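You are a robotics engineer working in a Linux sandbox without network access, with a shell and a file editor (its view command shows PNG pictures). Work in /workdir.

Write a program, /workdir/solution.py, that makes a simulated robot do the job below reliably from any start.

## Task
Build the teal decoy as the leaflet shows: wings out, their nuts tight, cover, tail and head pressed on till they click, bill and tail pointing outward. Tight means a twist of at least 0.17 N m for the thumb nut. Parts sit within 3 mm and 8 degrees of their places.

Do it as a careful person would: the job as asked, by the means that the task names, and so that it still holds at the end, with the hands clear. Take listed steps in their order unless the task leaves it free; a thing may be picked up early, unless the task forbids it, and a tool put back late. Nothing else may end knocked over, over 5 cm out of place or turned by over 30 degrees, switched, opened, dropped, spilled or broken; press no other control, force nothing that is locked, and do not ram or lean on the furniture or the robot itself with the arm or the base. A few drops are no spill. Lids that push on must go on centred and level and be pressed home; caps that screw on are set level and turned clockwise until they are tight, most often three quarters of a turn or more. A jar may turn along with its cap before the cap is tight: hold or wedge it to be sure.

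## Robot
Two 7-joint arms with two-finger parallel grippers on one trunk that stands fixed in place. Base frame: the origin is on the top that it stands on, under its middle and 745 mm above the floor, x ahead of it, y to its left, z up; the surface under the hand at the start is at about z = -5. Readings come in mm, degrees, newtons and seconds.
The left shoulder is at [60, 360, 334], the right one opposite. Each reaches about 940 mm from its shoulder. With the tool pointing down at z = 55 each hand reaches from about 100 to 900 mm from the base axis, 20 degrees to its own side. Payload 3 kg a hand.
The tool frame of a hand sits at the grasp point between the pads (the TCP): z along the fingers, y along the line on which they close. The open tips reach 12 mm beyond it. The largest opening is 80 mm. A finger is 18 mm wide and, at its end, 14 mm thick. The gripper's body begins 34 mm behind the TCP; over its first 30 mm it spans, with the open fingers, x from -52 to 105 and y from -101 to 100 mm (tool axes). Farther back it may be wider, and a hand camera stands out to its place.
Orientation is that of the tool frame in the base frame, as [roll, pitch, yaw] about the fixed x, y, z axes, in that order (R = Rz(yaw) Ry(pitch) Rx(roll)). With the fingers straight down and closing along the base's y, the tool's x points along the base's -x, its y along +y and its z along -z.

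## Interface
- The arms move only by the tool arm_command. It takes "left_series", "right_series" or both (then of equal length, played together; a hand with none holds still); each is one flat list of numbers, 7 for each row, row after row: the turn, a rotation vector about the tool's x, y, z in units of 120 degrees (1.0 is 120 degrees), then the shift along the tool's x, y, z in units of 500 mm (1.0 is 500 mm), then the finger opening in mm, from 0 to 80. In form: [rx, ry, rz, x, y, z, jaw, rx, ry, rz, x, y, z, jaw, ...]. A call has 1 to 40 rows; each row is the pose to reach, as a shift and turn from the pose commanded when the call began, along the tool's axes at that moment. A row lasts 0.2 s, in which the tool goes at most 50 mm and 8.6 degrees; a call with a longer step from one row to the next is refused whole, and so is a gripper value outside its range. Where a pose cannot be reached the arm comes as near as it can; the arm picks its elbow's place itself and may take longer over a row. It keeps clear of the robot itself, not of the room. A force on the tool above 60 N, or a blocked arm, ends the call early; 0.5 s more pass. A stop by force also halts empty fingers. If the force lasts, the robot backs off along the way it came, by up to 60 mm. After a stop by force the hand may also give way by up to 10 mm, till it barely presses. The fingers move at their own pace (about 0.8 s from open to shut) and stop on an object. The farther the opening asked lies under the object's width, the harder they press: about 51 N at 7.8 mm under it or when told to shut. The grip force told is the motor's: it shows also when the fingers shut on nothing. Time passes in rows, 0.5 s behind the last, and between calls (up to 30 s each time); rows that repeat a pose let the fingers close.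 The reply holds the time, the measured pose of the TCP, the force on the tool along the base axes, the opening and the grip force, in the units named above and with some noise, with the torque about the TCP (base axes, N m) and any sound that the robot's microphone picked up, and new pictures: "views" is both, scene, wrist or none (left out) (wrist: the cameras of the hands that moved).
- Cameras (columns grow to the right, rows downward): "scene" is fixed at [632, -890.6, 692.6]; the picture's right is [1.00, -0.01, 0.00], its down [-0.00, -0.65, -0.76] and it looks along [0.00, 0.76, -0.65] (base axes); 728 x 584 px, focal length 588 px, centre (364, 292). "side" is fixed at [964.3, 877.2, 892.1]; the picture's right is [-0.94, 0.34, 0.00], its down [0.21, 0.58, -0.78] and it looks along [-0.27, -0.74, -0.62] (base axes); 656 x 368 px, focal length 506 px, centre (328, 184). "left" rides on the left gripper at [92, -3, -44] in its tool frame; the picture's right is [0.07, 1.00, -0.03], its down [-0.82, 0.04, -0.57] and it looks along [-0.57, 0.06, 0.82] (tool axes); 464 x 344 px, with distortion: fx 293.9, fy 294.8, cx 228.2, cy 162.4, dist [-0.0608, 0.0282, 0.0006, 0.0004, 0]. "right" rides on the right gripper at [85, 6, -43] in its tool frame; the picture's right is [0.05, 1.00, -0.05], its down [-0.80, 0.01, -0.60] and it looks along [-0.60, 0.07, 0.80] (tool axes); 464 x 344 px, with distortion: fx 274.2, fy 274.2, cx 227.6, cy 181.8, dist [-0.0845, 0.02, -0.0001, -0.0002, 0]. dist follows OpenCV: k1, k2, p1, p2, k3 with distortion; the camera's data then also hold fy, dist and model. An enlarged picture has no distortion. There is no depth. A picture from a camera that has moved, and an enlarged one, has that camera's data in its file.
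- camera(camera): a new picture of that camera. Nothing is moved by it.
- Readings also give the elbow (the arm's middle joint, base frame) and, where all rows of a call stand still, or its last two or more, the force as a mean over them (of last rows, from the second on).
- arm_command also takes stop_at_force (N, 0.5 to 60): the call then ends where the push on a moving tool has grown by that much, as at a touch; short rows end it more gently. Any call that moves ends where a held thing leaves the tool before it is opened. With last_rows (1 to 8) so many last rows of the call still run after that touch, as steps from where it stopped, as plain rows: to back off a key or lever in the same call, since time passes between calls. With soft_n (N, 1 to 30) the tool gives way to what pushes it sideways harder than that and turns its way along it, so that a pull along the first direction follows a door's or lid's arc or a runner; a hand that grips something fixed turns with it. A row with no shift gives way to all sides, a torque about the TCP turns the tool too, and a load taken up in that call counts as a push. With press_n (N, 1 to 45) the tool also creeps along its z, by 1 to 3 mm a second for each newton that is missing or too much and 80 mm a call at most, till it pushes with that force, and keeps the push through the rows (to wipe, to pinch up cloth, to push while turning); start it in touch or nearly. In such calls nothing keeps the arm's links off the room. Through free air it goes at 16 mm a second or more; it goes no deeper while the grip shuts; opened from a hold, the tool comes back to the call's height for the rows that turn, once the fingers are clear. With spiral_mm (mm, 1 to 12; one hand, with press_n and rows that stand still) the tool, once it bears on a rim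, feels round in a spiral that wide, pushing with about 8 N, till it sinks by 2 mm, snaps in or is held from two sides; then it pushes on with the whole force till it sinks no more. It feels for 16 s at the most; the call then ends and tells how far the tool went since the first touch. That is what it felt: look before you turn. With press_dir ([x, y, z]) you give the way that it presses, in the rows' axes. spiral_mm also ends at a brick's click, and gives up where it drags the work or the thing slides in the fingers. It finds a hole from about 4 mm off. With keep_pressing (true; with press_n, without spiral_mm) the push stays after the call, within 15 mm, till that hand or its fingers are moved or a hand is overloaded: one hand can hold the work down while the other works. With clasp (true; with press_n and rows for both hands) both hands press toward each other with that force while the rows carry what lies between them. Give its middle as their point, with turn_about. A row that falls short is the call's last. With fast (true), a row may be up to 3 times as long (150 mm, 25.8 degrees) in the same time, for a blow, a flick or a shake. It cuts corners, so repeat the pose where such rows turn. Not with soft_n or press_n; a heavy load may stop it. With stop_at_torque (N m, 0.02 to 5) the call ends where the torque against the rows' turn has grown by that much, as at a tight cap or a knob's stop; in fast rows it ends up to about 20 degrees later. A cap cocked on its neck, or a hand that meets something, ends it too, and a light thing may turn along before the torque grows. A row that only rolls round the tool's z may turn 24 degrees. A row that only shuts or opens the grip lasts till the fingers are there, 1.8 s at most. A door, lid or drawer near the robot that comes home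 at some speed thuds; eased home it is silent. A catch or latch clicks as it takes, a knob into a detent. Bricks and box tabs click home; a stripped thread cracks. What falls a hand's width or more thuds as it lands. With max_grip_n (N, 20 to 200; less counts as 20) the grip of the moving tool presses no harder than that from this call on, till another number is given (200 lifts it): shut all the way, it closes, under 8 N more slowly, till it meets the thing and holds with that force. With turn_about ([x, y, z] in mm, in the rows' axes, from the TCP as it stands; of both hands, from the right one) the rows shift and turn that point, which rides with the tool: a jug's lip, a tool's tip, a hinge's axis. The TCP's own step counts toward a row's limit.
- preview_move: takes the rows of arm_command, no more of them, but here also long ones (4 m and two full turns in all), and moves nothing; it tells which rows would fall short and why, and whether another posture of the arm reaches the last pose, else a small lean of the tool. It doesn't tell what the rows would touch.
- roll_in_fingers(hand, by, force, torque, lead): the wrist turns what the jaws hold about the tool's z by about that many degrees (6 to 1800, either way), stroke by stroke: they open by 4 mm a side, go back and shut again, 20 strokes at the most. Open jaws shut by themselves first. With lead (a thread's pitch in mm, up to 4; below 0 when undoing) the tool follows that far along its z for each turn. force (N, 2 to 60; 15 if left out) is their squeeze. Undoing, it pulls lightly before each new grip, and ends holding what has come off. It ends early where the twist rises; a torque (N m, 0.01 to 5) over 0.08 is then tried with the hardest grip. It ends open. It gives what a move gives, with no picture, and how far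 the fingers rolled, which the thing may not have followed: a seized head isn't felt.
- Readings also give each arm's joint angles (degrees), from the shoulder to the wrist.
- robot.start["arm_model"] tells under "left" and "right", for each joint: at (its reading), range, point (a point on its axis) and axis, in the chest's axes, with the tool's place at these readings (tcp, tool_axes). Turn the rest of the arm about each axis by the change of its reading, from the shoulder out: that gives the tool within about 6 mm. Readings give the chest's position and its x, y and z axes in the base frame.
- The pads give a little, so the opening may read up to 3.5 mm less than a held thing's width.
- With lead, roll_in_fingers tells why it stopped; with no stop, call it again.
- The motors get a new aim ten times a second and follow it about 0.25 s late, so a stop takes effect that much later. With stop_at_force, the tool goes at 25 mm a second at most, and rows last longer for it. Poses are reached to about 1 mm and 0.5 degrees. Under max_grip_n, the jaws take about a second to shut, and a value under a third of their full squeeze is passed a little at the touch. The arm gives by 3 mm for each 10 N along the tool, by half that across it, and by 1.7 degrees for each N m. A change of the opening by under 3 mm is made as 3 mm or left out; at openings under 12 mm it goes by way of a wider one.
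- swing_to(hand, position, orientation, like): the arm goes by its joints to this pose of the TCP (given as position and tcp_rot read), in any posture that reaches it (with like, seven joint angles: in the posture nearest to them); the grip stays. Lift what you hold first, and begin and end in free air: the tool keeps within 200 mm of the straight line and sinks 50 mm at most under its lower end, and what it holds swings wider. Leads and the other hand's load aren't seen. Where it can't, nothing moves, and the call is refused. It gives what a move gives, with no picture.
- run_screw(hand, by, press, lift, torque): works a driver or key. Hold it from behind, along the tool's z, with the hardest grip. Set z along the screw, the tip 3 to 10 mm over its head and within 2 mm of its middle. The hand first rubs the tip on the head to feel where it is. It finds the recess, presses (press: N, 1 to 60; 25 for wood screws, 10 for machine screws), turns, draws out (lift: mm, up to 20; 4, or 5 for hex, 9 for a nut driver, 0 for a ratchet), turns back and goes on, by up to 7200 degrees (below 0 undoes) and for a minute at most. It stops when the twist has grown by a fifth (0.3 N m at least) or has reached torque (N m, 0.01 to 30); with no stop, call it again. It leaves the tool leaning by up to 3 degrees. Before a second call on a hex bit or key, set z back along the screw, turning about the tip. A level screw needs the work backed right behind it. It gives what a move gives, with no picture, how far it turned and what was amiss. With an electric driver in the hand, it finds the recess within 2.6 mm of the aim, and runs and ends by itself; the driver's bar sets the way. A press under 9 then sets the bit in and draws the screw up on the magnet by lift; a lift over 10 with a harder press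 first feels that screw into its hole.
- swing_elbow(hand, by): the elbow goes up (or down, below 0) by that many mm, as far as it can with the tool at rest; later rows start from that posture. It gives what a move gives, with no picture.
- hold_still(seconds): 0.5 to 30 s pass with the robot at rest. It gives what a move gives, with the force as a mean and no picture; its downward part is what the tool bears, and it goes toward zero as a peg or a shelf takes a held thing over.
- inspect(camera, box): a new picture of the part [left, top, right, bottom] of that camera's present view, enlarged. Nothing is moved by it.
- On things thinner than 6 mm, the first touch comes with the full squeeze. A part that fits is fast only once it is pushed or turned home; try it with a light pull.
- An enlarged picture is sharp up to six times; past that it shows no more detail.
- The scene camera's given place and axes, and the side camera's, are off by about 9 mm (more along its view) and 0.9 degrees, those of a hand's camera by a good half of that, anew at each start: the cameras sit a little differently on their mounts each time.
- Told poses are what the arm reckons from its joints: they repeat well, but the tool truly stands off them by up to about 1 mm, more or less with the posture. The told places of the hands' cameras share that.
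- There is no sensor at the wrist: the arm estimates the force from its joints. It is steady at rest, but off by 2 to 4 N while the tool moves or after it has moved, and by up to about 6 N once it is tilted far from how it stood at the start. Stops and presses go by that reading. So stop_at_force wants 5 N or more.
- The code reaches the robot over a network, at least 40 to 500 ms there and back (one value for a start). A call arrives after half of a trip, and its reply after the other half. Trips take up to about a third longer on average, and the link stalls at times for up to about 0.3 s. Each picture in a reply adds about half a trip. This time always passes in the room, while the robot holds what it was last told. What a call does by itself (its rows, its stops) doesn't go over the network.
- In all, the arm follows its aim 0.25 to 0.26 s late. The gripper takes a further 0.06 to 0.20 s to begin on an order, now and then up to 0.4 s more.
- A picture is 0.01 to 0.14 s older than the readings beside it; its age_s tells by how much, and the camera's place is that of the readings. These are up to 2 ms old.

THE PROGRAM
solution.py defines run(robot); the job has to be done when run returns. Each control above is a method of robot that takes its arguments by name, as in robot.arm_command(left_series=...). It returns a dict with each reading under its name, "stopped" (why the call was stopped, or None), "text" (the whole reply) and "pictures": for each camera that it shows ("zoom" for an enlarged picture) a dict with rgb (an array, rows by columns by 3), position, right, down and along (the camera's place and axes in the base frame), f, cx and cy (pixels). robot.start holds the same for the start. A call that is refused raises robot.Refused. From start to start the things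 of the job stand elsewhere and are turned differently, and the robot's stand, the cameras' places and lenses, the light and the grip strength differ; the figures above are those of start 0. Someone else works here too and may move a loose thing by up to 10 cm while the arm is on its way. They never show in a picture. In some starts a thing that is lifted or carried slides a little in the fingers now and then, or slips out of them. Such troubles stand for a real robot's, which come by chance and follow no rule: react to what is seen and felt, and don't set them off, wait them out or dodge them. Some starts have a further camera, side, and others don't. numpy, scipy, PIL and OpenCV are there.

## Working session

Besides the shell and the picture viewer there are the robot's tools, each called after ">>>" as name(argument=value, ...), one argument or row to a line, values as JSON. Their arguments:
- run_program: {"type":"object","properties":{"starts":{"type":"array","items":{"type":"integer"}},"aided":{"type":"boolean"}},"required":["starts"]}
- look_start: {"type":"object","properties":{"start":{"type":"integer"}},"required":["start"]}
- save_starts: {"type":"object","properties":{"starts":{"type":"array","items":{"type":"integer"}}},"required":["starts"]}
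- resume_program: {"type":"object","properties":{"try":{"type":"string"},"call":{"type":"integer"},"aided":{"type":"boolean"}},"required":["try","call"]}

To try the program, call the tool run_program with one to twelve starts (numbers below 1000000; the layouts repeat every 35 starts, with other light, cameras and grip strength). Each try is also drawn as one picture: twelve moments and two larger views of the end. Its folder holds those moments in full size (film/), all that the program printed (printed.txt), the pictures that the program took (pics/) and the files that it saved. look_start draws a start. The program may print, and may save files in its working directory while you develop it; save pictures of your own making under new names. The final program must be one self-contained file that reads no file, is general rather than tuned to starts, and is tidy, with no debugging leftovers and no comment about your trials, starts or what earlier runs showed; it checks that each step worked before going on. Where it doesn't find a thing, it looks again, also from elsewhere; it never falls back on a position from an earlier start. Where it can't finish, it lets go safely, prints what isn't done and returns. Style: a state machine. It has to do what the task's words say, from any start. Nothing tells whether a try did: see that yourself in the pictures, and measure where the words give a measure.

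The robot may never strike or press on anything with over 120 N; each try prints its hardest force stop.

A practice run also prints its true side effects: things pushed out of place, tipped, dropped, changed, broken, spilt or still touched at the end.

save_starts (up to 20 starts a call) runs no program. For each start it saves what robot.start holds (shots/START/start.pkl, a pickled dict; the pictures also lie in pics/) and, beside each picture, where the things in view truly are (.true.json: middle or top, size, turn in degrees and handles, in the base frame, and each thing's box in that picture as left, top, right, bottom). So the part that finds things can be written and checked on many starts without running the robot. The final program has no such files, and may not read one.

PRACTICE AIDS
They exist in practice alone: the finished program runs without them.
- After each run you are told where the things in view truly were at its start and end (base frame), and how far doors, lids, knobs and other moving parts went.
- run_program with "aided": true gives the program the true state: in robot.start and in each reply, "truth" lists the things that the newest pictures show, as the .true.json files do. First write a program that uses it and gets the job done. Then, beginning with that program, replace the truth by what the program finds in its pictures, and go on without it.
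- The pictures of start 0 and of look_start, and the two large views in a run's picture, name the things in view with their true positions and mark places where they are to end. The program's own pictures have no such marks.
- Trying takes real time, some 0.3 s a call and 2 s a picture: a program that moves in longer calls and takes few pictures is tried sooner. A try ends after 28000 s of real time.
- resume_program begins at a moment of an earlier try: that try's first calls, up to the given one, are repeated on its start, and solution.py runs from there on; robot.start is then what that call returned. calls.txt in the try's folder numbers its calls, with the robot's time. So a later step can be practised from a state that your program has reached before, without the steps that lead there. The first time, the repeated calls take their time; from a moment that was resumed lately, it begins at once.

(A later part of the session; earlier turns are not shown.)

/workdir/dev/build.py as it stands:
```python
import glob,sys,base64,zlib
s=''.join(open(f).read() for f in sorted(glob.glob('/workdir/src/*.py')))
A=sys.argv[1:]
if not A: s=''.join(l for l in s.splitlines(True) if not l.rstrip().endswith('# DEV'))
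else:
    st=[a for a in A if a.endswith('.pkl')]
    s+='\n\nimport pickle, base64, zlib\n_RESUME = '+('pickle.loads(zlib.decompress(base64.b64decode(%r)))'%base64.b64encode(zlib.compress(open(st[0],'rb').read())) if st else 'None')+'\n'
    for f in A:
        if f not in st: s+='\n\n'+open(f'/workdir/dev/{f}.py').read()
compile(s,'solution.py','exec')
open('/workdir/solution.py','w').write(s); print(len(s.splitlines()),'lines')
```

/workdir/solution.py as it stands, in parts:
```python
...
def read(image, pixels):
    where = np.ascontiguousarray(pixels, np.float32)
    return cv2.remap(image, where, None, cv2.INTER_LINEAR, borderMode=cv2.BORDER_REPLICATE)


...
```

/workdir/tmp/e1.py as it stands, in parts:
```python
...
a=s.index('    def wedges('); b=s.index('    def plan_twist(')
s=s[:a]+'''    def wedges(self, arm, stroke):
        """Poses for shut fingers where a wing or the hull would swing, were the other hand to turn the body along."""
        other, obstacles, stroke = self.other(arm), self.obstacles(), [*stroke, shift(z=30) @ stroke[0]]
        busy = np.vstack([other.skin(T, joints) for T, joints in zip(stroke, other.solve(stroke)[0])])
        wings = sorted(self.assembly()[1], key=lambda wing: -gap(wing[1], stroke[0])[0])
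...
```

```bash
cd /workdir && cat src/f_find.py src/g_rig.py
```

```text
# ---------------------------------------------------------------- finding things on the table

CELL, CORNER, CELLS = 2.0, np.array([200.0, -660.0]), np.array([370, 660])
DIRECTIONS = 12
# Hues as the logarithms of red and of blue over green, with the table as grey, and how far they may be off.
HUES = {'red': ((0.7, -0.15), (0.3, 0.3)), 'rust': ((0.48, -0.27), (0.2, 0.2)), 'brass': ((0.22, -0.62), (0.18, 0.32)),
        'brown': ((0.1, -0.11), (0.12, 0.14)), 'blue': ((-0.1, 0.4), (0.3, 0.2)), 'black': ((0.04, 0), (0.16, 0.14)),
        'grey': ((0.12, -0.12), (0.25, 0.28))}


class Chart:
    """What views from above show on level planes over the table: edges, by their direction, and hues."""

    def __init__(self, views, table):
        self.views, self.table, self.layers = views, table, {}
        self.hues = {v: np.log((v.smooth[..., ::2] + 8) / (v.smooth[..., 1:2] + 8)) for v in views}
        self.whites = {v: np.percentile([w.smooth[::9, ::9, 0] for w in views if w.mount is v.mount], 75) for v in views}
        greys = [np.median([self.hues[w][::9, ::9] for w in views if w.mount is v.mount], axis=(0, 1, 2)) for v in views]
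        for view, grey in zip(views, greys):
            self.hues[view] -= grey
        self.sheets = [sheet for sheet in map(self.sheet, views) if sheet]

    def sheet(self, view):
        """A view laid flat on the table; its channels are the edge directions and, last, what it covers."""
        x, y = (np.arange(2 * n) * CELL / 2 + c - CELL / 4 for n, c in zip(CELLS, CORNER))
        back = invert(view.pose)[:3]
        lens = np.array([[view.f, 0, view.centre[0]], [0, view.f, view.centre[1]], [0, 0, 1]])
        H = lens @ back @ [[CELL / 2, 0, x[0]], [0, CELL / 2, y[0]], [0, 0, self.table], [0, 0, 1]]
        clear = np.pad(np.ones(view.size[::-1] - 6, np.uint8), 3)
        for shape, T in view.blockers[:1]:
            for solid in shape.solids:
                outline = np.clip(view.project(carry(T, solid.rings.reshape(-1, 3))), -3000, 3000)
                cv2.fillConvexPoly(clear, cv2.convexHull(outline.astype(np.int32)), 0)
        covered = cv2.warpPerspective(clear, H, (len(x), len(y)), flags=cv2.WARP_INVERSE_MAP)[::2, ::2]
        left, top, width, height = cv2.boundingRect(covered)
        if min(width, height) < 4:
            return None
        covered = covered[top:top + height, left:left + width].astype(np.float32)
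        flat = cv2.warpPerspective(np.sqrt(view.smooth + 10), H @ [[1, 0, 2 * left], [0, 1, 2 * top], [0, 0, 1]],
                                   (2 * width, 2 * height), flags=cv2.WARP_INVERSE_MAP | cv2.INTER_LINEAR,
                                   borderMode=cv2.BORDER_REPLICATE)
        rise = cv2.Sobel(flat, cv2.CV_32F, 1, 0, scale=0.125) + 1j * cv2.Sobel(flat, cv2.CV_32F, 0, 1, scale=0.125)
        doubled = (rise ** 2).sum(-1)
        strength = abs(doubled) / (abs(doubled) + 0.06)
        channels = []
        for k in range(DIRECTIONS):
            edges = strength * (0.5 - 0.5 * np.cos(np.angle(doubled) - np.float32(2 * np.pi * k / DIRECTIONS))) ** 10
            edges = cv2.resize(cv2.dilate(edges, np.ones((3, 3))), (width, height), interpolation=cv2.INTER_AREA)
            channels.append(cv2.GaussianBlur(edges, (0, 0), 0.6) * covered)
        return view.pose[:3, 3], (left, top), channels + [covered]

    def layer(self, z):
        """The edges that the views agree on at a height, 0 to 100 for each direction and cell."""
        if z not in self.layers:
            total = np.zeros((DIRECTIONS + 1, *CELLS[::-1]), np.float32)
            for eye, corner, channels in self.sheets:
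                shrink = (eye[2] - z) / (eye[2] - self.table)
                under = (eye[:2] - CORNER) / CELL
                offset = under + shrink * (corner - under)
                left, top = np.maximum(offset.astype(int), 0)
                window = total[:, top:top + channels[0].shape[0], left:left + channels[0].shape[1]]
                for part, channel in zip(window, channels):
                    part += cv2.warpAffine(channel, np.c_[shrink * np.eye(2), offset - (left, top)], part.shape[::-1])
            self.layers[z] = (100 * total[:-1] / (total[-1] + 0.4)).astype(np.uint8)
        return self.layers[z]

    def guesses(self, shape, ups, levels, allowed, count=6):
        """The resting poses at which most of a shape's outline lies on edges, within the allowed cells."""
        found = []
        for up, level in itertools.product(ups, levels):
            rest = shift(z=level) @ resting(shape, up)
            index, fraction, _, _ = shape.outline(carry(invert(rest), 3000 * Z), 40 + int(shape.radius / 2))
            points = carry(rest, shape.on_edges(index, fraction))
            angles = heading((carry(rest, shape.on_edges(index, fraction + 0.1)) - points).T)
            layers = [self.layer(z) for z in 4 * np.rint(points[:, 2] / 4)]
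            rim = int(np.linalg.norm(points[:, :2], axis=1).max() / CELL) + 1
            left, top, width, height = cv2.boundingRect(allowed[rim:-rim, rim:-rim])
            if not width:
                continue
            first, window = np.array([left, top]) + rim, allowed[rim + top:, rim + left:][:height, :width]
            crosswise = (abs(wrap(angles, 180)) > 45).astype(int)
            for yaw in np.linspace(0, 360, min(3 * rim, 120), endpoint=False):
                cells = np.rint(carry(turn(Z, yaw), points)[:, :2] / CELL).astype(int) + first
                directions = np.rint((angles + yaw) * DIRECTIONS / 180).astype(int) % DIRECTIONS
                totals = np.zeros((2, height, width), np.int16)
                for layer, group, k, (i, j) in zip(layers, crosswise, directions, cells):
                    totals[group] += layer[k, j:j + height, i:i + width]
                total = totals[0] + totals[1] + 2 * np.minimum(*totals)
                _, most, _, cell = cv2.minMaxLoc(total * window)
                found.append((most / len(points), shift(*CORNER + CELL * (first + cell)) @ turn(Z, yaw) @ rest))
        kept, marks = [], shape.skin(8)[::1 + len(shape.skin(8)) // 150]
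        for _, T in sorted(found, key=lambda f: -f[0])[:150]:
            if len(kept) < count and all(cdist(carry(T, marks), carry(K, shape.skin())).min(1).max() > 6 for K in kept):
                kept.append(T)
        return kept

    def tinged(self, part, view, pixels):
        """Which of the pixels have about the part's hue; of a pale part, only its shaded faces count."""
        (hue, leeway), hues = HUES[part.colour], read(self.hues[view], pixels)
        bare = part.shape.pale & (read(view.smooth, pixels)[..., 0] > 0.87 * self.whites[view])
        return (np.linalg.norm((hues - hue) / leeway, axis=-1) < 1.3) & ~bare

    def blots(self, part, allowed):
        """Small patches of the allowed cells near which every view shows something of the part's colour."""
        places, kept = cell_places(self.table + BOARD), np.ones(CELLS[::-1], np.uint8)
        for view in self.views:
            pixels = view.project(places)
            blots = np.uint8(self.tinged(part, view, pixels) | ~view.holds(pixels))
            kept &= cv2.dilate(cv2.erode(blots, disc(2)), disc(20))
        _, labels, stats, _ = cv2.connectedComponentsWithStats(cv2.erode(kept, disc(12)) & cv2.erode(allowed, disc(16)))
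        small = [label for label in np.argsort(-stats[:, cv2.CC_STAT_AREA]) if stats[label, 2:4].max() * CELL < 140]
        return [cv2.dilate(np.uint8(labels == label), disc(12)) & allowed for label in small[:5]]

    def likeness(self, part, T, things):
        """How well the colours at a pose suit the part, from 0 to 1."""
        hues, tinged, skin = [np.zeros((1, 2))], [[0]], part.shape.skin()
        for view in showing(self.views, carry(T, skin)):
            points = carry(T, skin[~part.shape.hides(skin, carry(invert(T), view.pose[:3, 3]))])
            pixels, seen = view.project(points)[None], view.shows(points, things)
            hues.append(read(self.hues[view], pixels)[0, seen])
            tinged.append((self.tinged(part, view, pixels)[0] & seen)[view.shows(points)])
        hue, leeway = HUES[part.colour]
        miss = (((np.median(np.vstack(hues), 0) - hue) / leeway) ** 2).sum()
        self.share = np.concatenate(tinged).mean()  # DEV
        taken = footprint(things[1:])[footprint([(part.shape, T)]) > 0]
        return np.exp(-0.1 * miss ** 2 - 2 * (taken.sum() / (len(taken) + 1)) ** 2) * min(1, 0.4 + 3 * np.concatenate(tinged).mean())

    def find(self, part, ups, levels, things, allowed):
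        """The pose of a part that the views bear out best, and how well; where edges fail, its colour leads."""
        def best_in(cells):
            fits = [fit_part(part, guess, showing(self.views, carry(guess, part.shape.corners)), things, count=110)
                    for guess in self.guesses(part.shape, ups, levels, cells)]
            return best([(None, 0.0)] + [(T, merit * self.likeness(part, T, things)) for T, merit in fits])

        found = best_in(allowed)
        return found if found[1] > 0.52 else best([found, *map(best_in, self.blots(part, allowed))])

    def ground(self, things):
        """Points on the boards, and bare level spots among the things, each with its free radius."""
        places, votes = cell_places(self.table + BOARD), np.zeros(CELLS[::-1])
        for view in self.views:
            pixels = view.project(places)
            red, blue = cv2.split(read(self.hues[view], pixels))
            votes += view.holds(pixels) * np.where((red > 0.15) & (blue < -0.2) & (red - blue > 0.45), 2, -1)
        orange = cv2.morphologyEx((votes > 0) & ~cv2.dilate(footprint(things), disc(8)), cv2.MORPH_OPEN, disc(10))
        covered = cv2.dilate(footprint(things[1:]), disc(24))
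        boards = np.zeros_like(orange)
        count, labels = cv2.connectedComponents(cv2.dilate(orange, disc(12)) | covered)
        for label in range(1, count):
            cells = cv2.findNonZero(orange * (labels == label))
            if cells is not None and max(cv2.minAreaRect(cells)[1]) * CELL < 340:
                cv2.fillConvexPoly(boards, cv2.boxPoints(cv2.minAreaRect(cells)).astype(np.int32), 1)
        boards = cv2.dilate(boards | orange, disc(4))
        edges = np.where(boards, *(self.layer(4 * round(z / 4)).max(0) for z in (self.table + BOARD + 4, self.table)))
        bare = ((edges < 45) | covered) & (votes != 0) & (cv2.morphologyEx(boards, cv2.MORPH_GRADIENT, disc(6)) == 0)
        among = np.array([carry(T, shape.middle)[:2] for shape, T in things] + [(360, 450), (360, -450)])
        inside = cv2.fillConvexPoly(np.zeros_like(orange), cv2.convexHull(np.int32((among - CORNER) / CELL)), 1)
        places[boards == 0, 2] = self.table
        spots = np.dstack([places, CELL * cv2.distanceTransform(bare, cv2.DIST_L2, 3) * inside])[::8, ::8]
        return places[::2, ::2][boards[::2, ::2] > 0] - 1.5 * Z, spots.reshape(-1, 4)


def cell_places(z):
    return np.dstack([*(CORNER[:, None, None] + CELL * np.indices(CELLS[::-1])[::-1]), np.full(CELLS[::-1], z)])


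def disc(radius):
    return cv2.getStructuringElement(cv2.MORPH_ELLIPSE, (2 * int(radius / CELL) + 1,) * 2)


def around(points, radius):
    """The cells within the radius of any of the points."""
    return footprint([(Shape([lathe([(radius, 0), (radius, 1)])]), frame(point)) for point in points])


def footprint(things):
    """The cells that the things stand over."""
    covered = np.zeros(CELLS[::-1], np.uint8)
    for shape, T in things:
        for solid in shape.solids:
            cells = np.rint((carry(T, solid.rings.reshape(-1, 3))[:, :2] - CORNER) / CELL)
            cv2.fillConvexPoly(covered, cv2.convexHull(cells.astype(np.int32)), 1)
    return covered


# ---------------------------------------------------------------- moving about and looking

class Rig:
    """The two arms at the bench: the moves and looks that the job's states are made of."""

    def __init__(self, robot):
        readings = dict(robot.start)
        self.arms = [Arm(robot, name, readings) for name in HANDS]
        self.bench = Bench(self.arms)

    def park(self, arm):
        """Takes an arm out of the way and back to its usual posture; a part that it holds stays over the table."""
        x, y, z = (430, 330, 260) if arm.part else (470, 540, 300)
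        home = shift(x, SIDE[arm.name] * y, z) @ turn(Y, 180)
        for _ in range(5):
            if max(gap(arm.pose, home)) < 5:
                break
            arm.sweep(self.bench.route(arm, home) or line(arm.pose, self.bench.way_out(arm)))
        else:
            raise Trouble(f'the {arm.name} arm finds no way out')
        usual = arm.solve([home])[0][0]
        if abs(usual - arm.joints).max() > 12:
            arm.call('swing_to', hand=arm.name, position=home[:3, 3].tolist(), orientation=[180, 0, 180],
                     like=usual.tolist())

    def travel(self, arm, *targets):
        """Takes a hand to the first of the targets that there is a way to."""
        targets = list(itertools.compress(targets, arm.solve(targets)[1] < np.inf))
        if abs(wrap(arm.solve([arm.pose])[0][0] - arm.joints)).max() > 35:
            self.park(arm)
        for hindrance in (None, self.bench.other(arm), arm):
            if hindrance:
                self.park(hindrance)
            for target in targets[:4]:
                path = self.bench.route(arm, target)
                if path:
                    arm.sweep(path)
                    if max(gap(arm.pose, target)) > 8:
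                        raise Trouble(f'the {arm.name} arm fell short')
                    return
        raise Trouble(f'the {arm.name} arm finds no way')

    def view(self, arm, box=((0, 0), (1, 1))):
        other = self.bench.other(arm)
        fingers = Shape(hand_shape(round(arm.width)).pieces[len(PALM):])
        return View(arm.picture(box), arm.mount, [(fingers, arm.pose), (hand_shape(round(other.width)), other.pose)])

    def look(self, arm, points, margin=12):
        """A view of the points and what lies within the margin of them."""
        grown = np.reshape(points, (-1, 1, 3)) + margin * np.vstack([np.eye(3), -np.eye(3)])
        return self.view(arm, arm.box_round(grown.reshape(-1, 3)))

    def face(self, arm, shape, T, distance, slant, unlike=()):
        """Brings a hand's camera to where it sees a thing well."""
        poses = self.bench.vantages(arm, shape, T, distance, slant, unlike)
        if not poses:
            raise Trouble(f'the {arm.name} camera has no place to look from')
        self.travel(arm, *poses)

    def make_room(self, arm, point, radius=450):
        """Parks the other arm if it is near a point where this one is to work."""
        other = self.bench.other(arm)
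        if np.linalg.norm(other.pose[:2, 3] - point[:2]) < radius:
            self.park(other)

    def free_arm(self, point):
        """The empty hand on the point's side of the table, with room made for it."""
        arm = min(self.arms, key=lambda a: (a.part is not None, -SIDE[a.name] * point[1]))
        self.make_room(arm, point)
        return arm

    def scan(self, arm, aside=0):
        """Views from above of an arm's half of the table; aside shifts and turns the camera's stations."""
        self.park(self.bench.other(arm))
        side, views = SIDE[arm.name], []
        arm.jaw = 80
        for x, y, bearing, slant in ((570, 150, 30, 12), (610, 300, 0, 22), (570, 350, -35, 12)):
            point = x, side * (y + aside * (y - 250) / 30), 0
            self.travel(arm, *[arm.vantage(point, 430, side * bearing + a, slant) for a in (aside, 0)])
            views += [self.view(arm, np.add([(0, 0), (0.5, 0.5)], corner))
                      for corner in itertools.product((0, 0.5), repeat=2)]
        return views

    def circle(self, arm, shape, T, points, stations):
        """Views of the points around a thing, one by one from several sides; stations are distances and slants."""
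        cameras = []
        for distance, slant in stations:
            self.face(arm, shape, T, distance, slant, cameras)
            cameras.append(arm.pose @ arm.camera)
            yield self.look(arm, points, 18)

    def surroundings(self, part, pose):
        """Points that span a part and the deck around its place."""
        deck = carry(self.bench.body @ shift(*0.6 * part.goals[0][:2, 3]), circle(60))
        return np.vstack([carry(pose, part.shape.corners), deck])

    def sight_body(self, views, part, pose):
        """Brings the body's pose up to date, trusting the last view most, and makes the views agree on it."""
        bench, sightings = self.bench, []
        for view in views:
            shape, wings = bench.assembly(part)
            T, merit, _ = fit(shape, bench.body, [view], spread(2, 0.6, 0.08, 1.5), 6, [(part.shape, pose), *wings],
                              count=700)
            print('   body merit %.2f' % merit, twist_between(bench.body, T) * [1, 1, 1, 57, 57, 57])  # DEV
            if merit > 0.38:
                bench.move_body(T)
                sightings.append((view, T))
        if not sightings:
            raise Trouble('the body is not where it was')
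        for view, T in sightings:
            view.told = bench.body @ invert(T) @ view.told

    def gauge(self, part, on_body):
        """Measures with both cameras how a part sits in the hand; on_body, also where the body is under it."""
        bench = self.bench
        arm = bench.holder(part)
        arm.confirm_hold()
        guess = arm.pose @ invert(arm.grasp.pose)
        points = self.surroundings(part, guess) if on_body else carry(guess, part.shape.corners)
        views = [self.look(a, points, 16) for a in (bench.other(arm), arm)]
        if on_body:
            self.sight_body(views, part, guess)
        T, merit = fit_held(part.shape, guess, arm.pose, views, bench.things(), 0.3 if on_body else 1.5)
        print('   held merit - %.2f' % merit, twist_between(invert(arm.pose) @ guess, invert(arm.pose) @ T) * [1, 1, 1, 57, 57, 57])  # DEV
        if merit < 0.4:
            raise Trouble(f'the {part.name} is not made out in the hand')
        arm.grasp = Grasp(invert(T) @ arm.pose, arm.grasp.width, 0, arm.grasp.firm)
        return T

    def sight_mounted(self, arm, part, slant):
        """Brings the poses of the body and of a part on it up to date; tells whether the part is made out."""
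        bench, stations = self.bench, ((240, slant), (240, slant + 15))
        self.make_room(arm, part.pose[:3, 3])
        arm.jaw = 80
        views = list(self.circle(arm, part.shape, part.pose, self.surroundings(part, part.pose), stations))
        self.sight_body(views, part, part.pose)
        T, merit, _ = fit(part.shape, part.pose, views, spread(1, 3, 2.5, 2.5), 6, bench.things(part.shape), 0.3)
        print('   check %.2f' % merit, min((twist_between(np.eye(4), invert(bench.body @ g) @ T) * [1, 1, 1, 57, 57, 57] for g in part.goals), key=np.linalg.norm))  # DEV
        if merit > 0.4:
            part.pose = T
        return merit > 0.4

    def take(self, arm, part, grasp, pose):
        """Moves the open hand in to a grasp on the part and closes it; backs out again if that fails."""
        target = pose @ grasp.pose
        before = target @ shift(z=(arm.pose[:3, 3] - target[:3, 3]) @ target[:3, 2])
        opening = arm.jaw
        arm.glide(before)
        if arm.feel(target, step=4) < 4:
            arm.grip(0)
            print('   took', arm.width, '%.1f' % grasp.width, arm.force, np.array(gap(arm.pose, target)))  # DEV
            if -6 < arm.width - grasp.width < 3:
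                arm.part, arm.grasp = part, Grasp(invert(pose) @ arm.pose, grasp.width, 0, grasp.firm)
                return
            arm.grip(opening)
        arm.glide(before)
        raise Trouble(f'the fingers did not get hold of the {part.name}')

    def lift(self, arm, target):
        """Lifts a held part; if the body comes up with it, sets both down again and lets go."""
        part, start, tare = arm.part, arm.pose, arm.force
        arm.glide(target)
        print('   lifted', arm.force - tare)  # DEV
        if arm.force[2] - tare[2] < -6.5:
            arm.feel(start, 15)
            self.let_go(arm)
            part.pose, part.mounted = start @ invert(arm.grasp.pose), True
            raise Trouble(f'the {part.name} is stuck')

    def draw_in(self, arm):
        """Draws a part that has just been lifted away from the table's far edge, if there is room to do it low."""
        back = np.clip(arm.pose[0, 3] - 560, 0, 90)
        for step in [rise * Z - back * X for rise in (10, 35, 60) if back > 50]:
            if self.bench.leeway(arm, step).min() > 10 and arm.solve([frame(step) @ arm.pose])[1][0] < np.inf:
                arm.glide(frame(step) @ arm.pose)
                return

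    def let_go(self, arm, back=STANDOFF):
        """Opens the hand, though not so far that the backs of its fingers jam, and draws it back."""
        arm.part = None
        arm.grip(max(arm.width, arm.grasp.width) + 6)
        if arm.width < arm.jaw - 0.7:
            arm.grip(min(arm.width - 1.2, arm.jaw - 3))
            print('   eased', arm.width)  # DEV
        arm.glide(arm.pose @ shift(z=-back))

    def put_down(self, arm):
        """Sets down whatever a hand holds, as it is held: on a free spot if there is a way to one."""
        if arm.part:
            middle = carry(arm.pose @ invert(arm.grasp.pose), arm.part.shape.middle)
            targets = [frame(spot + 150 * Z - middle) @ arm.pose for spot in self.bench.free_spots(arm.part)]
            arm.sweep(next(filter(None, (self.bench.route(arm, T) for T in targets)), [arm.pose]))
            arm.feel(shift(z=self.bench.table - arm.pose[2, 3]) @ arm.pose, 6, step=5)
            self.let_go(arm)

    def lower(self, arm, target, enough):
        """Feels a held part down until it is near enough to the target; gives how far above that it stays."""
        tare = arm.force
        for attempt in range(3):
            if attempt == 1:
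                for _ in range(4):
                    arm.push(12, tare)
            if attempt == 2:
                arm.follow([arm.pose] * 3, press_n=10, spiral_mm=3, press_dir=(-arm.pose[2, :3]).tolist())
            arm.feel(frame([*arm.pose[:2, 3], target[2, 3] - 6], target[:3, :3]) if attempt else shift(z=-6) @ target)
            short = arm.pose[2, 3] - target[2, 3]
            print('   short %.1f' % short, arm.force, twist_between(target, arm.pose)[:3])  # DEV
            if short < enough:
                break
        return short
```

```bash
cd /workdir && cat src/h_job.py; cat dev/logwrap.py; cat dev/sum.py; cat dev/sub.py
```

```text
# ---------------------------------------------------------------- the state machine

State = enum.Enum('State', 'SURVEY CHOOSE EXAMINE PLAN SHOVE PICK HAND_OVER SET_ASIDE ALIGN SEAT PRESS SCREW TIGHTEN '
                           'CHECK REVIEW RECOVER SEARCH GIVE_UP DONE')
PATIENCE = 8   # troubles with one part before the job is given up
ROUNDS = 4     # tries at making a part fast once it is on its peg


class Job:
    """Each state is the method of that name; it gives the next state or raises Trouble."""

    def __init__(self, robot):
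        self.robot, self.rig = robot, Rig(robot)
        self.bench = self.rig.bench
        self.leaflet = carry(shift(345), leaflet_shape(90).skin(15))   # all that it may cover, until it is seen
        self.bench.fixtures = self.leaflet
        self.part, self.arm = None, None     # the part in work and the arm that puts it on
        self.holds, self.goal = [], None     # what is left of the plan, and the part's pose on the body
        self.aside = False                   # whether the part only goes to a free spot for now
        self.cramped = None                  # the part that it is taken out of the way of
        self.height, self.rounds = 0.0, 0    # how far the part has still to go down, and the tries at that
        self.troubles = collections.Counter()
        self.fumbles = 0                     # troubles since the part was picked up or put on
        self.not_there = collections.defaultdict(list)   # where each part was looked for in vain

    def run(self):
        state = State.SURVEY
        while state is not State.DONE:
            try:
                state = getattr(self, state.name.lower())()
            except (Trouble, self.robot.Refused) as trouble:
                print('Trouble:', trouble)
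                self.troubles[self.part] += 1
                self.fumbles += 1
                state = State.RECOVER if self.troubles[self.part] <= PATIENCE else State.GIVE_UP

    def survey(self):
        """Finds the body, calibrates the cameras and the kit's size on it, and finds everything else."""
        rig, bench = self.rig, self.bench
        scan = self.scan()
        bench.body = Chart(scan, 0).guesses(bench.hull, [Z], range(-20, 11, 6), 1 - footprint([]))[0]
        views, glances = showing(scan, carry(bench.body, circle(40)), 0.9), []
        for arm in rig.arms[::-1]:
            rig.park(bench.other(arm))
            views += rig.circle(arm, bench.hull, bench.body @ shift(z=20), carry(bench.body, rectangle(-80, 80, -40, 40, 10)),
                                ((330, 15), (170, 35), (240, 50), (320, 40), (180, 45)))
            rig.travel(arm, arm.vantage((220, 0, 100), 500, -150 * SIDE[arm.name], 50))
            glances.append(rig.view(arm))
        ways = [bench.body @ turn(Z, a) for a in (0, 180)]
        guess = max(ways, key=lambda T: sum(fit(bench.hull, T, [v], spread(6, 6, 0.5, 2), 14)[1] for v in views))
        bench.body, merit, scale = calibrate(bench.hull, guess, views)
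        print('   calibrated %.2f %.3f' % (merit, scale), bench.body[:3, 3])  # DEV
        if merit < 0.56 - 0.04 * self.troubles[None]:
            for arm in rig.arms:
                arm.mount[:] = np.eye(4)
            raise Trouble('the body is not found')
        bench.hull, bench.parts, bench.table = bench.hull.scaled(scale), kit(scale), bench.body[2, 3] - DECK * scale
        T, merit, _ = best(fit(leaflet_shape(), shift(290, y, bench.table) @ turn(Z, yaw), glances, spread(30, 1, 1, 6), 30)
                           for y in range(-80, 81, 40) for yaw in (-10, 0, 10))
        if merit > 0.55:
            self.leaflet = carry(T, leaflet_shape(5).skin(10))
        self.find_parts(scan)
        return State.CHOOSE

    def scan(self):
        """Views of the whole table, from other stations after each trouble."""
        aside = (0, 0, 15, -15, 30)[self.troubles[self.part] % 5]
        return [view for arm in self.rig.arms for view in self.rig.scan(arm, aside)]

    def find_parts(self, scan):
        """Finds the loose parts, the large ones first; the one in work may have fallen anywhere and any way up."""
        bench, chart = self.bench, Chart(scan, self.bench.table)
        loose = sorted(bench.waiting(), key=lambda p: (p is self.part, -p.shape.radius))
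        for part in loose:
            part.pose = None
        for part in loose:
            things = bench.things()
            vain = around(self.not_there[part][-2:], 20)
            found = chart.find(part, part.ups, bench.levels, things, 1 - (footprint(things) | vain))
            if found[1] < 0.55 and part is self.part:
                odd = chart.find(part, part.any_ups, bench.levels, things, 1 - (footprint(things[:1]) | vain))
                T, merit = chart.find(part, part.any_ups, [bench.body[2, 3] + 4], things, footprint(things[:1]) & ~vain)
                found = best([found, odd, (T, 0.8 * merit)])
            part.pose = found[0] if found[1] > 0.2 else None
            print('   found', part.name, '%.2f' % found[1], carry(found[0], part.shape.middle), '%.0f' % lean(found[0][:3, 2]))  # DEV
        boards, bench.spots = chart.ground(bench.things())
        bench.fixtures = np.vstack([self.leaflet, boards])

    def choose(self):
        """Takes up the next part, or first one that the next wing would cover."""
        bench = self.bench
        waiting = bench.waiting()
        if not waiting:
            return State.REVIEW
        later = [part for part in waiting[1:] if 'wing' in waiting[0].name and self.troubles[part] < PATIENCE / 2]
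        self.part = next(filter(bench.threatened, later), waiting[0])
        self.aside, self.cramped = False, None
        if self.part.pose is None:
            self.not_there.clear()
            raise Trouble(f'the {self.part.name} is not found')
        return State.EXAMINE

    def examine(self):
        """Looks at the part closely from two sides, or three, to learn just how it lies."""
        rig, bench, part = self.rig, self.bench, self.part
        middle, things = carry(part.pose, part.shape.middle), bench.things(part.shape)
        arm = rig.free_arm(middle)
        arm.jaw = 80
        looks = rig.circle(arm, part.shape, part.pose, carry(part.pose, part.shape.corners),
                           ((200, 35), (200, 45), (200, 25)))
        views = [next(looks), next(looks)]
        T, merit = fit_part(part, part.pose, views, things)
        if merit < 0.6:
            print('   doubtful %.2f' % merit, carry(T, part.shape.middle), '%.1f' % lean(T[:3, 2]))  # DEV
            views.append(next(looks))
            guesses = Chart(views, bench.table).guesses(part.shape, part.any_ups, bench.levels, around([middle], 25), 20)
            T, merit = best(fit_part(part, guess, views, things) for guess in [T, *guesses])
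        print('   examined %.2f' % merit, carry(T, part.shape.middle), '%.1f' % lean(T[:3, 2]))  # DEV
        if merit < 0.5:
            self.not_there[part].append(middle)
            raise Trouble(f'the {part.name} is not where it was')
        part.pose, self.not_there[part] = T, []
        return State.PLAN

    def plan(self):
        """Chooses the holds that bring the part to its place or, failing that, to a better spot."""
        bench, part = self.bench, self.part
        pose = None if bench.holder(part) else part.pose
        due = part is bench.waiting()[0]
        direct = due and not self.aside and bench.plan(part, pose)
        detour = not direct and bench.plan_aside(part, pose, self.cramped)
        self.holds, self.aside = direct or detour or due and bench.plan(part, pose, handovers=2), bool(detour)
        if self.holds:
            print('   plan', self.aside, [(h.arm.name, round(h.cost, 1), round(h.room, 1), None if h.pose is None else round(lean(-(h.pose @ h.grasp.pose)[:3, 2]))) for h in self.holds])  # DEV
            return self.onward() if pose is None else State.PICK
        if pose is None:
            raise Trouble(f'there is no way to go on with the {part.name} in the hand')
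        neighbour = not self.cramped and bench.in_the_way(part)
        if not neighbour:
            return State.SHOVE
        self.part, self.cramped = neighbour, part
        return State.EXAMINE

    def shove(self):
        """Shoves a part that the hands cannot get round out into the open."""
        rig, part = self.rig, self.part
        shove = self.bench.plan_shove(part)
        self.troubles[part] += 1
        if not shove or self.troubles[part] > PATIENCE:
            raise Trouble(f'there is no way to handle the {part.name}')
        arm, above, behind, end = shove
        rig.make_room(arm, behind[:3, 3])
        arm.grip(0)
        rig.travel(arm, above)
        if arm.feel(behind, 6) < 6:
            arm.feel(shift(z=1) @ end @ invert(behind) @ arm.pose, 6, step=4)
        arm.glide(frame(8 * unit((behind - end)[:3, 3]) + 10 * Z) @ arm.pose)
        return State.RECOVER

    def onward(self):
        """The state for the next hold of the plan, now that the present one is taken."""
        del self.holds[0]
        return State.HAND_OVER if len(self.holds) > 1 else State.SET_ASIDE if self.aside else State.ALIGN

    def pick(self):
        """Takes the part up, after a last look from just above it."""
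        rig, bench, part, (_, arm, grasp, pose, room) = self.rig, self.bench, self.part, self.holds[0]
        grasp.cost += 1
        rig.make_room(arm, pose[:3, 3])
        arm.jaw = min(80, grasp.width + 6 + min(room, 10))
        rig.travel(arm, pose @ grasp.pose @ shift(z=-STANDOFF))
        view = rig.look(arm, carry(pose, part.shape.corners))
        T, merit, _ = fit(part.shape, pose, [view], spread(1.5, 0.3, 0.2, 1), 4, bench.things(part.shape))
        print('   last look %.2f' % merit, twist_between(pose, T) * [1, 1, 1, 57, 57, 57])  # DEV
        if merit < 0.45:
            raise Trouble(f'the {part.name} is not where it was')
        rig.take(arm, part, grasp, T)
        self.arm, self.fumbles = arm, 0
        lifts = (step for step in (30 * Z - 15 * arm.pose[:3, 2], 25 * Z) if bench.leeway(arm, step).min() > 1)
        rig.lift(arm, frame(next(lifts, 10 * Z)) @ arm.pose)
        rig.draw_in(arm)
        return self.onward()

    def hand_over(self):
        """Passes the part to the other hand, which takes it from another side."""
        rig, part, (_, taker, grasp, pose, _) = self.rig, self.part, self.holds[0]
        giver = self.bench.holder(part)
        rig.park(taker)
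        rig.travel(giver, pose @ giver.grasp.pose)
        taker.jaw = grasp.width + 10
        rig.travel(taker, pose @ grasp.pose @ shift(z=-70))
        T = rig.gauge(part, False)
        if room_between(giver.grasp, grasp) < 0.5:
            raise Trouble(f'the {part.name} has slid in the fingers')
        rig.take(taker, part, grasp, T)
        rig.let_go(giver, 70)
        rig.park(giver)
        return self.onward()

    def set_aside(self):
        """Puts the part down on a free spot."""
        rig, part, (_, arm, grasp, pose, _) = self.rig, self.part, self.holds[0]
        rig.make_room(arm, pose[:3, 3])
        target = pose @ grasp.pose
        rig.travel(arm, shift(z=30) @ target)
        if arm.feel(shift(z=-BOARD - 10) @ target, 6) < 2:
            arm.glide(shift(z=30) @ target)
            self.bench.spots[cdist(self.bench.spots[:, :2], [pose[:2, 3]])[:, 0] < 80, 3] = 0
            raise Trouble(f'nothing bears the {part.name} there')
        part.pose = arm.pose @ invert(grasp.pose)
        rig.let_go(arm)
        self.troubles[part] += 1
        return State.CHOOSE if self.troubles[part] <= PATIENCE else State.GIVE_UP

    def align(self):
        """Holds the part just over its place, as both cameras see it."""
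        rig, bench, part, (_, arm, grasp, pose, _) = self.rig, self.bench, self.part, self.holds[0]
        self.arm, self.goal = arm, invert(bench.body) @ pose
        rig.make_room(arm, pose[:3, 3], 300)
        hover = shift(z=part.depth + 28) @ pose
        rig.travel(arm, hover @ arm.grasp.pose)
        bench.other(arm).jaw = 80
        rig.face(bench.other(arm), part.shape, hover, 330, 65 - 10 * (self.fumbles % 3), [arm.pose @ arm.camera])
        rig.gauge(part, True)
        if max(gap(grasp.pose, arm.grasp.pose)) > 2 and not bench.seats(part, [(arm, arm.grasp)]):
            raise Trouble(f'the {part.name} has slid in the fingers')
        arm.glide(shift(z=part.depth + 24) @ bench.body @ self.goal @ arm.grasp.pose)
        return State.SEAT

    def seated(self):
        """The tool's pose with the part home."""
        return self.bench.body @ self.goal @ self.arm.grasp.pose

    def seat(self):
        """Lowers the part into its pocket or onto its peg by feel, and pushes it on while it cannot turn."""
        rig, part, arm, target = self.rig, self.part, self.arm, self.seated()
        enough = 2 if part.fastening == 'rest' else part.depth - 1.8
        arm.heard, tare = '', arm.force
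        self.height = rig.lower(arm, target, enough)
        if self.height >= enough:
            rig.lift(arm, shift(z=part.depth + 24 - self.height) @ arm.pose)
            raise Trouble(f'the {part.name} does not go into its place')
        if part.fastening == 'screw':
            rig.park(self.bench.other(arm))
        part.pose, part.mounted, self.fumbles, self.rounds = self.bench.body @ self.goal, True, 0, 0
        if part.fastening == 'screw':
            return State.SCREW
        if part.fastening == 'click':
            arm.part, centred = None, np.linalg.norm(carry(arm.grasp.pose, 7 * Z)[:2]) < 8
            part.fast = arm.bear_down(target, tare, 18 if centred else 8)
            if centred and arm.pose[2, 3] < target[2, 3] + 6:
                part.fast = arm.bear_down(target, tare, 46)
        rig.let_go(arm)
        return State.CHECK

    def press(self):
        """Presses on top of the part with the shut fingers until it clicks."""
        rig, part = self.rig, self.part
        skin = part.shape.skin(1.5)
        crown = skin[np.linalg.norm(skin[:, :2], axis=1) < 8, 2].max() * Z
        home = carry(self.bench.body @ self.goal, crown)
        above = shift(*carry(part.pose, crown)[:2], home[2] + 22)
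        arm = self.arm = rig.free_arm(home)
        arm.jaw, arm.heard = 0, ''
        rig.travel(arm, *[above @ turn(Y, 180 - slant) @ turn(Z, roll) @ shift(z=-TIP)
                          for slant in (0, 8, 16) for roll in (0, 60, -60)])
        tare, target = arm.force, frame(home, arm.pose[:3, :3]) @ shift(z=-TIP)
        arm.feel(shift(z=-27) @ arm.pose)
        print('   top at %.1f' % (arm.pose - target)[2, 3])  # DEV
        part.fast |= arm.bear_down(target, tare, 49)
        arm.glide(shift(z=STANDOFF) @ arm.pose)
        return State.CHECK

    def straddle(self):
        """Brings an open hand over the nut on its stud; gives the poses in which the other could wedge."""
        hold, wedges = self.bench.plan_twist(self.part)
        if not hold:
            raise Trouble(f'the {self.part.name} is out of reach')
        self.arm, self.goal = hold.arm, self.part.goals[0]
        self.arm.grasp, self.arm.jaw = hold.grasp, hold.grasp.width + 12
        self.rig.park(self.bench.other(self.arm))
        self.rig.travel(self.arm, shift(z=30) @ self.seated())
        return wedges

    def screw(self):
        """Runs the nut down its stud with a light grip until it is snug."""
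        if not self.arm.part:
            self.straddle()
            self.arm.feel(shift(z=self.height) @ self.seated(), step=4)
        arm, turns = self.arm, self.height / PITCH
        arm.part = None
        for _ in range(8):
            rolled, snug = arm.roll(720, 18, SNUG)
            turns -= rolled / 360
            print('   turns %.1f' % turns, arm.pose[:3, 3] - self.seated()[:3, 3])  # DEV
            if snug or turns < -2:
                break
            arm.glide(frame(self.seated()[:3, 3] + max(turns - 0.5, 0) * PITCH * Z, arm.pose[:3, :3]))
        wing = self.bench.parts[self.bench.parts.index(self.part) - 2]
        wing.pose = self.bench.body @ wing.goals[0]   # the nut draws it level
        arm.glide(shift(z=STANDOFF) @ arm.pose)
        return State.CHECK

    def tighten(self):
        """Twists the nut with the full grip until it is well past tight, while the other hand wedges the decoy."""
        wedges = self.straddle()
        arm, other, part = self.arm, self.bench.other(self.arm), self.part
        other.grip(0)
        wedging = next(filter(None, (self.bench.route(other, T @ shift(z=-30)) for T in wedges)), None)
        if wedging:
            other.sweep(wedging)
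        wedged = wedging and max(gap(other.pose, wedging[-1])) < 4 and other.feel(wedging[-1] @ shift(z=30), 6, step=4) < 5
        print('   wedged', bool(wedged), other.pose[:3, 3] - self.seated()[:3, 3], '%.0f' % lean(-other.pose[:3, 2]))  # DEV
        strokes, excess = ([STROKE] * 3, 0.12) if wedged else ([STROKE / 3], 0.05)
        while strokes and not part.fast:
            arm.feel(self.seated(), step=4)
            _, part.fast = arm.roll(strokes.pop(), 60, TIGHT + excess / self.rounds)
        if wedging:
            other.glide(other.pose @ shift(z=-30))
            self.rig.park(other)
        arm.glide(shift(z=STANDOFF) @ arm.pose)
        return State.CHECK

    def check(self):
        """Makes sure by eye that the part sits in its place, and has it pressed or turned on until it is fast."""
        part = self.part
        seen = self.rig.sight_mounted(self.arm, part, 40 - 12 * (self.fumbles % 3))
        on_body = invert(self.bench.body) @ part.pose
        self.goal = min(part.goals, key=lambda goal: gap(goal, on_body)[1])
        self.height, angle = gap(self.goal, on_body)
        if seen and self.height < 2.5 and angle < 7.5 and (part.fast or self.rounds == ROUNDS):
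            return State.CHOOSE
        amiss = part.fastening == 'rest' or self.height > part.depth + 2 or angle > 20
        if not seen or amiss and not self.fumbles:
            part.mounted = self.fumbles < 2
            raise Trouble(f'the {part.name} is not seen in its place')
        askew = part.fastening == 'click' and abs(heading(on_body[:, 0] @ self.goal)) > 5
        if amiss or askew and not part.fast and self.troubles[part] < PATIENCE / 2:
            self.troubles[part] += 1
            part.mounted = False
            return State.PLAN
        self.rounds += 1
        if self.rounds > ROUNDS:
            return State.GIVE_UP
        return State.PRESS if part.fastening == 'click' else State.SCREW if self.height > 1.5 else State.TIGHTEN

    def review(self):
        """Takes the hands away from the finished decoy."""
        for arm in self.rig.arms:
            self.rig.park(arm)
        doubts = [part.name for part in self.bench.parts if not part.fast]
        print('In place, but not found to be fast: ' + ', '.join(doubts) if doubts else 'The decoy is built.')
        return State.DONE

    def recover(self):
        """After any trouble: finds the body anew, and goes on with the part if it is still in a hand."""
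        rig, bench = self.rig, self.bench
        if not bench.parts:
            return State.SURVEY
        for arm in rig.arms:
            arm.confirm_hold()
            if not arm.part and arm.width > arm.jaw + 3:
                arm.grip(arm.width + 10)
        arm = rig.free_arm(bench.body[:3, 3])
        rig.park(arm)
        arm.jaw = 80
        shape = bench.assembly()[0]
        views = list(rig.circle(arm, shape, bench.body, carry(bench.body, circle(200)), ((400, 15), (400, 30), (400, 30))))
        guesses = [bench.body] + Chart(views, bench.table).guesses(shape, [Z], [bench.table], 1 - footprint([]), 3)
        fits = [fit(shape, T @ turn(Z, a), views, spread(4, 0.5, 0.05, 2), 8, count=500) for T in guesses for a in (0, 180)]
        T, merit, _ = best(fits)
        print('   body anew', np.array([f[1] for f in fits]), twist_between(bench.body, T) * [1, 1, 1, 57, 57, 57])  # DEV
        if merit < 0.43 - 0.04 * self.troubles[self.part]:
            raise Trouble('the body is not found')
        bench.move_body(T)
        if not bench.holder(self.part):
            return State.CHECK if self.part.mounted else State.SEARCH
        self.aside = self.aside or self.fumbles > 2
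        return State.PLAN

    def search(self):
        """Looks the table over again."""
        self.find_parts(self.scan())
        return State.CHOOSE

    def give_up(self):
        """Puts down what is held, takes the hands away and tells what is left to do."""
        print('Not done:', ', '.join(p.name for p in self.bench.parts or kit(1) if p is self.part or not p.mounted))
        for step, arm in itertools.product((self.rig.put_down, self.rig.park), self.rig.arms):
            try:
                step(arm)
            except (Trouble, self.robot.Refused) as trouble:
                print('Trouble:', trouble)
        return State.DONE


def run(robot):
    Job(robot).run()
# ---- development wrapper ----
import pickle as _pickle, time as _time, sys as _sys
np.set_printoptions(precision=2, suppress=True, linewidth=200, legacy='1.25')
class _Log:
    def __init__(s, robot):
        s._r = robot; s.start = robot.start; s.Refused = robot.Refused
        s._f = open('log.pkl', 'wb'); s.n = 0; s.t = 0; s._put('start', {}, robot.start)
    def _put(s, name, kw, r):
        q = dict(r); q['pictures'] = {k: dict(v, rgb=cv2.imencode('.png', v['rgb'])[1]) for k, v in r.get('pictures', {}).items()}
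        _pickle.dump((name, kw, q), s._f); s._f.flush()
    def __getattr__(s, name):
        def call(**kw):
            try: r = getattr(s._r, name)(**kw)
            except s.Refused as e: s._put('refused', kw, {'text': str(e)}); raise
            s.n += 1; s._put(name, kw, r); s.t = r.get('time_s', s.t)
            if name not in ('inspect', 'camera'):
                extra = [l for l in r['text'].splitlines() if not l.startswith(('left_', 'right_', 'time_s', 'chest', 'left joints allow', 'right joints allow'))]
                if extra: print('      [%d %s]' % (s.n, name), ' | '.join(extra)[:330])
            return r
        return call
def _traced(name):
    f = getattr(Job, name)
    def g(self):
        print('%s %s  #%d t=%.0f' % (name.upper(), self.part.name if self.part else '', self.robot.n, self.robot.t))
        b = self.bench
        if name == 'choose':
            _pickle.dump(dict(model={k: b.arms[0].readings[k] for k in ('arm_model', 'chest position', 'chest axes')}, mounts=[a.mount for a in b.arms], body=b.body, table=b.table, scale=b.hull.radius / body_shape().radius,
                parts=[(p.pose, p.mounted) for p in b.parts], fixtures=b.fixtures, spots=b.spots, leaflet=self.leaflet, n=self.robot.n), open('state_%d.pkl' % self.robot.n, 'wb'))
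        if name == 'survey' and _RESUME:
            R = _RESUME; b.body, b.table, b.hull, b.parts, b.fixtures, b.spots, self.leaflet = R['body'], R['table'], b.hull.scaled(R['scale']), kit(R['scale']), R['fixtures'], R['spots'], R['leaflet']
            for a, m in zip(b.arms, R['mounts']): a.mount[:] = m
            for p, (T, m) in zip(b.parts, R['parts']): p.pose, p.mounted = T, m
            return State.CHOOSE
        return f(self)
    setattr(Job, name, g)
for _s in State:
    if hasattr(Job, _s.name.lower()): _traced(_s.name.lower())
_run = run
def run(robot):
    log = _Log(robot)
    if _RESUME: log.start = {**_RESUME['model'], **robot.start}; log.n = _RESUME['n']
    t = _time.time()
    out = _sys.stdout; _sys.stdout = open('out.txt', 'w', buffering=1)
    try:
        _run(log)
    finally:
        _sys.stdout = out; L = open('out.txt').readlines()
        print('troubles %d | %s | real %.0f cpu %.0f MB %d' % (sum(l.startswith('Trouble') for l in L), L[-1].strip()[-200:], _time.time() - t, _time.process_time(), __import__('resource').getrusage(0).ru_maxrss // 1024))
import sys,glob,re,pickle,numpy as np
from logs import load
for run in sorted(r for a in sys.argv[1:] for r in glob.glob('runs/'+a+'*')):
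    O=open(run+'/out.txt').read(); L=O.splitlines(); print('==',run[5:])
    mn=lambda pat:min([float(x) for x in re.findall(pat,O)],default=-1)
    print('  cal %.2f found %.2f exam %.2f last %.2f body %.2f held %.2f check %.2f'%tuple(mn(p) for p in (r'calibrated (\S+)',r'found [a-z ]+ (0\S+)',r'examined (\S+)',r'last look (\S+)',r'body merit (\S+)',r'held merit \S+ (\S+)',r'check (\S+)')),'| handovers',O.count('HAND_OVER'),'asides',O.count('SET_ASIDE'),'shoves',O.count('SHOVE'),'doubtful',O.count('doubtful'),'presses',O.count('PRESS'),'screws',O.count('SCREW'))
    st=''
    for l in L:
        if l[:2].isupper(): st=l
        if l.startswith('Trouble'): print('  ',st,'->',l[9:150])
    for m in re.finditer(r'TIGHTEN(.*?)\n(.*?)(?=\nCHOOSE|\nSCREW|\nTIGHTEN|\nRECOVER)',O,re.S):
        t=m.group(2); yaw=sum(float(x) for x in re.findall(r'body merit.* (\S+) *\]',t)); w=re.search(r'wedged (\w+)',t)
        print('   tighten',m.group(1),'wedged',w and w.group(1),'rose' if 'rose to the torque' in t else 'NOT', re.findall(r'fingers rolled: (\S+)',t),'body turned %.1f'%yaw)
def sub(p,*pairs):
    s=open(p).read()
    for a,b in zip(pairs[::2],pairs[1::2]):
        assert s.count(a)==1,(p,a,s.count(a)); s=s.replace(a,b)
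    open(p,'w').write(s)
```

```bash
cd /workdir && cp -r src tmp/src_029 && python3 dev/build.py && awk 'length>120{print FILENAME":"FNR": "length": "$0}' src/*.py | grep -v '# DEV$'; python3 -m pyflakes solution.py 2>&1 | head; python3 - <<'E'
import ast,collections,re
s=open('solution.py').read()
t=ast.parse(s)
names=collections.Counter(re.findall(r'[A-Za-z_]\w*',s))
for n in ast.walk(t):
    if isinstance(n,(ast.FunctionDef,ast.ClassDef)) and names[n.name]<2: print('def once',n.name)
    if isinstance(n,ast.Attribute) and isinstance(n.ctx,ast.Store):
        if not any(isinstance(m,ast.Attribute) and m.attr==n.attr and isinstance(m.ctx,ast.Load) for m in ast.walk(t)): print('attr unread',n.attr)
for n in t.body:
    if isinstance(n,ast.Assign):
        for m in ast.walk(n):
            if isinstance(m,ast.Name) and isinstance(m.ctx,ast.Store) and names[m.id]<2: print('const once',m.id)
for f in ast.walk(t):
    if isinstance(f,ast.FunctionDef):
        st={m.id for m in ast.walk(f) if isinstance(m,ast.Name) and isinstance(m.ctx,ast.Store)}|{a.arg for a in f.args.args}
        ld={m.id for m in ast.walk(f) if isinstance(m,ast.Name) and isinstance(m.ctx,ast.Load)}
        u=st-ld-{'_','self'}
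        if u: print(f.name,'unused',u)
E
```

```text
2011 lines
src/b_parts.py:125: 122:         return [grasp] + [Grasp(grasp.pose @ shift(z=7) @ turn(Y, a) @ shift(z=-7), grasp.width, 3, False) for a in slips]
src/b_parts.py:168: 123:     pinches += [pinch((x, y, 9.2 + 0.311 * x), unit([-0.311, 0, 1]), 1.5, cost=1) for x, y in ((52, 0), (47, 6), (47, -6))]
src/d_arms.py:71: 122:         return frame(self.readings[self.name + '_position'], Rotation.from_euler('xyz', angles, degrees=True).as_matrix())
src/e_bench.py:257: 123:             if other is part or other.mounted or pose is None or cdist(skin, carry(pose, other.shape.skin(8))).min() > 110:
src/e_bench.py:284: 121:             if rubbing < 0.3 and cdist(self.spots[self.spots[:, 3] > 0, :2], [(middle + distance * way)[:2]]).min() < 30:
src/f_find.py:19: 121:         self.whites = {v: np.percentile([w.smooth[::9, ::9, 0] for w in views if w.mount is v.mount], 75) for v in views}
src/f_find.py:20: 121:         greys = [np.median([self.hues[w][::9, ::9] for w in views if w.mount is v.mount], axis=(0, 1, 2)) for v in views]
src/f_find.py:128: 133:         return np.exp(-0.1 * miss ** 2 - 2 * (taken.sum() / (len(taken) + 1)) ** 2) * min(1, 0.4 + 3 * np.concatenate(tinged).mean())
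src/h_job.py:47: 126:             views += rig.circle(arm, bench.hull, bench.body @ shift(z=20), carry(bench.body, rectangle(-80, 80, -40, 40, 10)),
src/h_job.py:60: 124:         T, merit, _ = best(fit(leaflet_shape(), shift(290, y, bench.table) @ turn(Z, yaw), glances, spread(30, 1, 1, 6), 30)
src/h_job.py:118: 121:             guesses = Chart(views, bench.table).guesses(part.shape, part.any_ups, bench.levels, around([middle], 25), 20)
src/h_job.py:314: 123:         wedged = wedging and max(gap(other.pose, wedging[-1])) < 4 and other.feel(wedging[-1] @ shift(z=30), 6, step=4) < 5
src/h_job.py:370: 123:         views = list(rig.circle(arm, shape, bench.body, carry(bench.body, circle(200)), ((400, 15), (400, 30), (400, 30))))
src/h_job.py:372: 124:         fits = [fit(shape, T @ turn(Z, a), views, spread(4, 0.5, 0.05, 2), 8, count=500) for T in guesses for a in (0, 180)]
python3.13: No module named pyflakes
def once survey
def once choose
def once examine
def once hand_over
def once set_aside
def once press
def once tighten
def once review
def once recover
def once give_up
attr unread share
attr unread across
fit unused {'k'}
```

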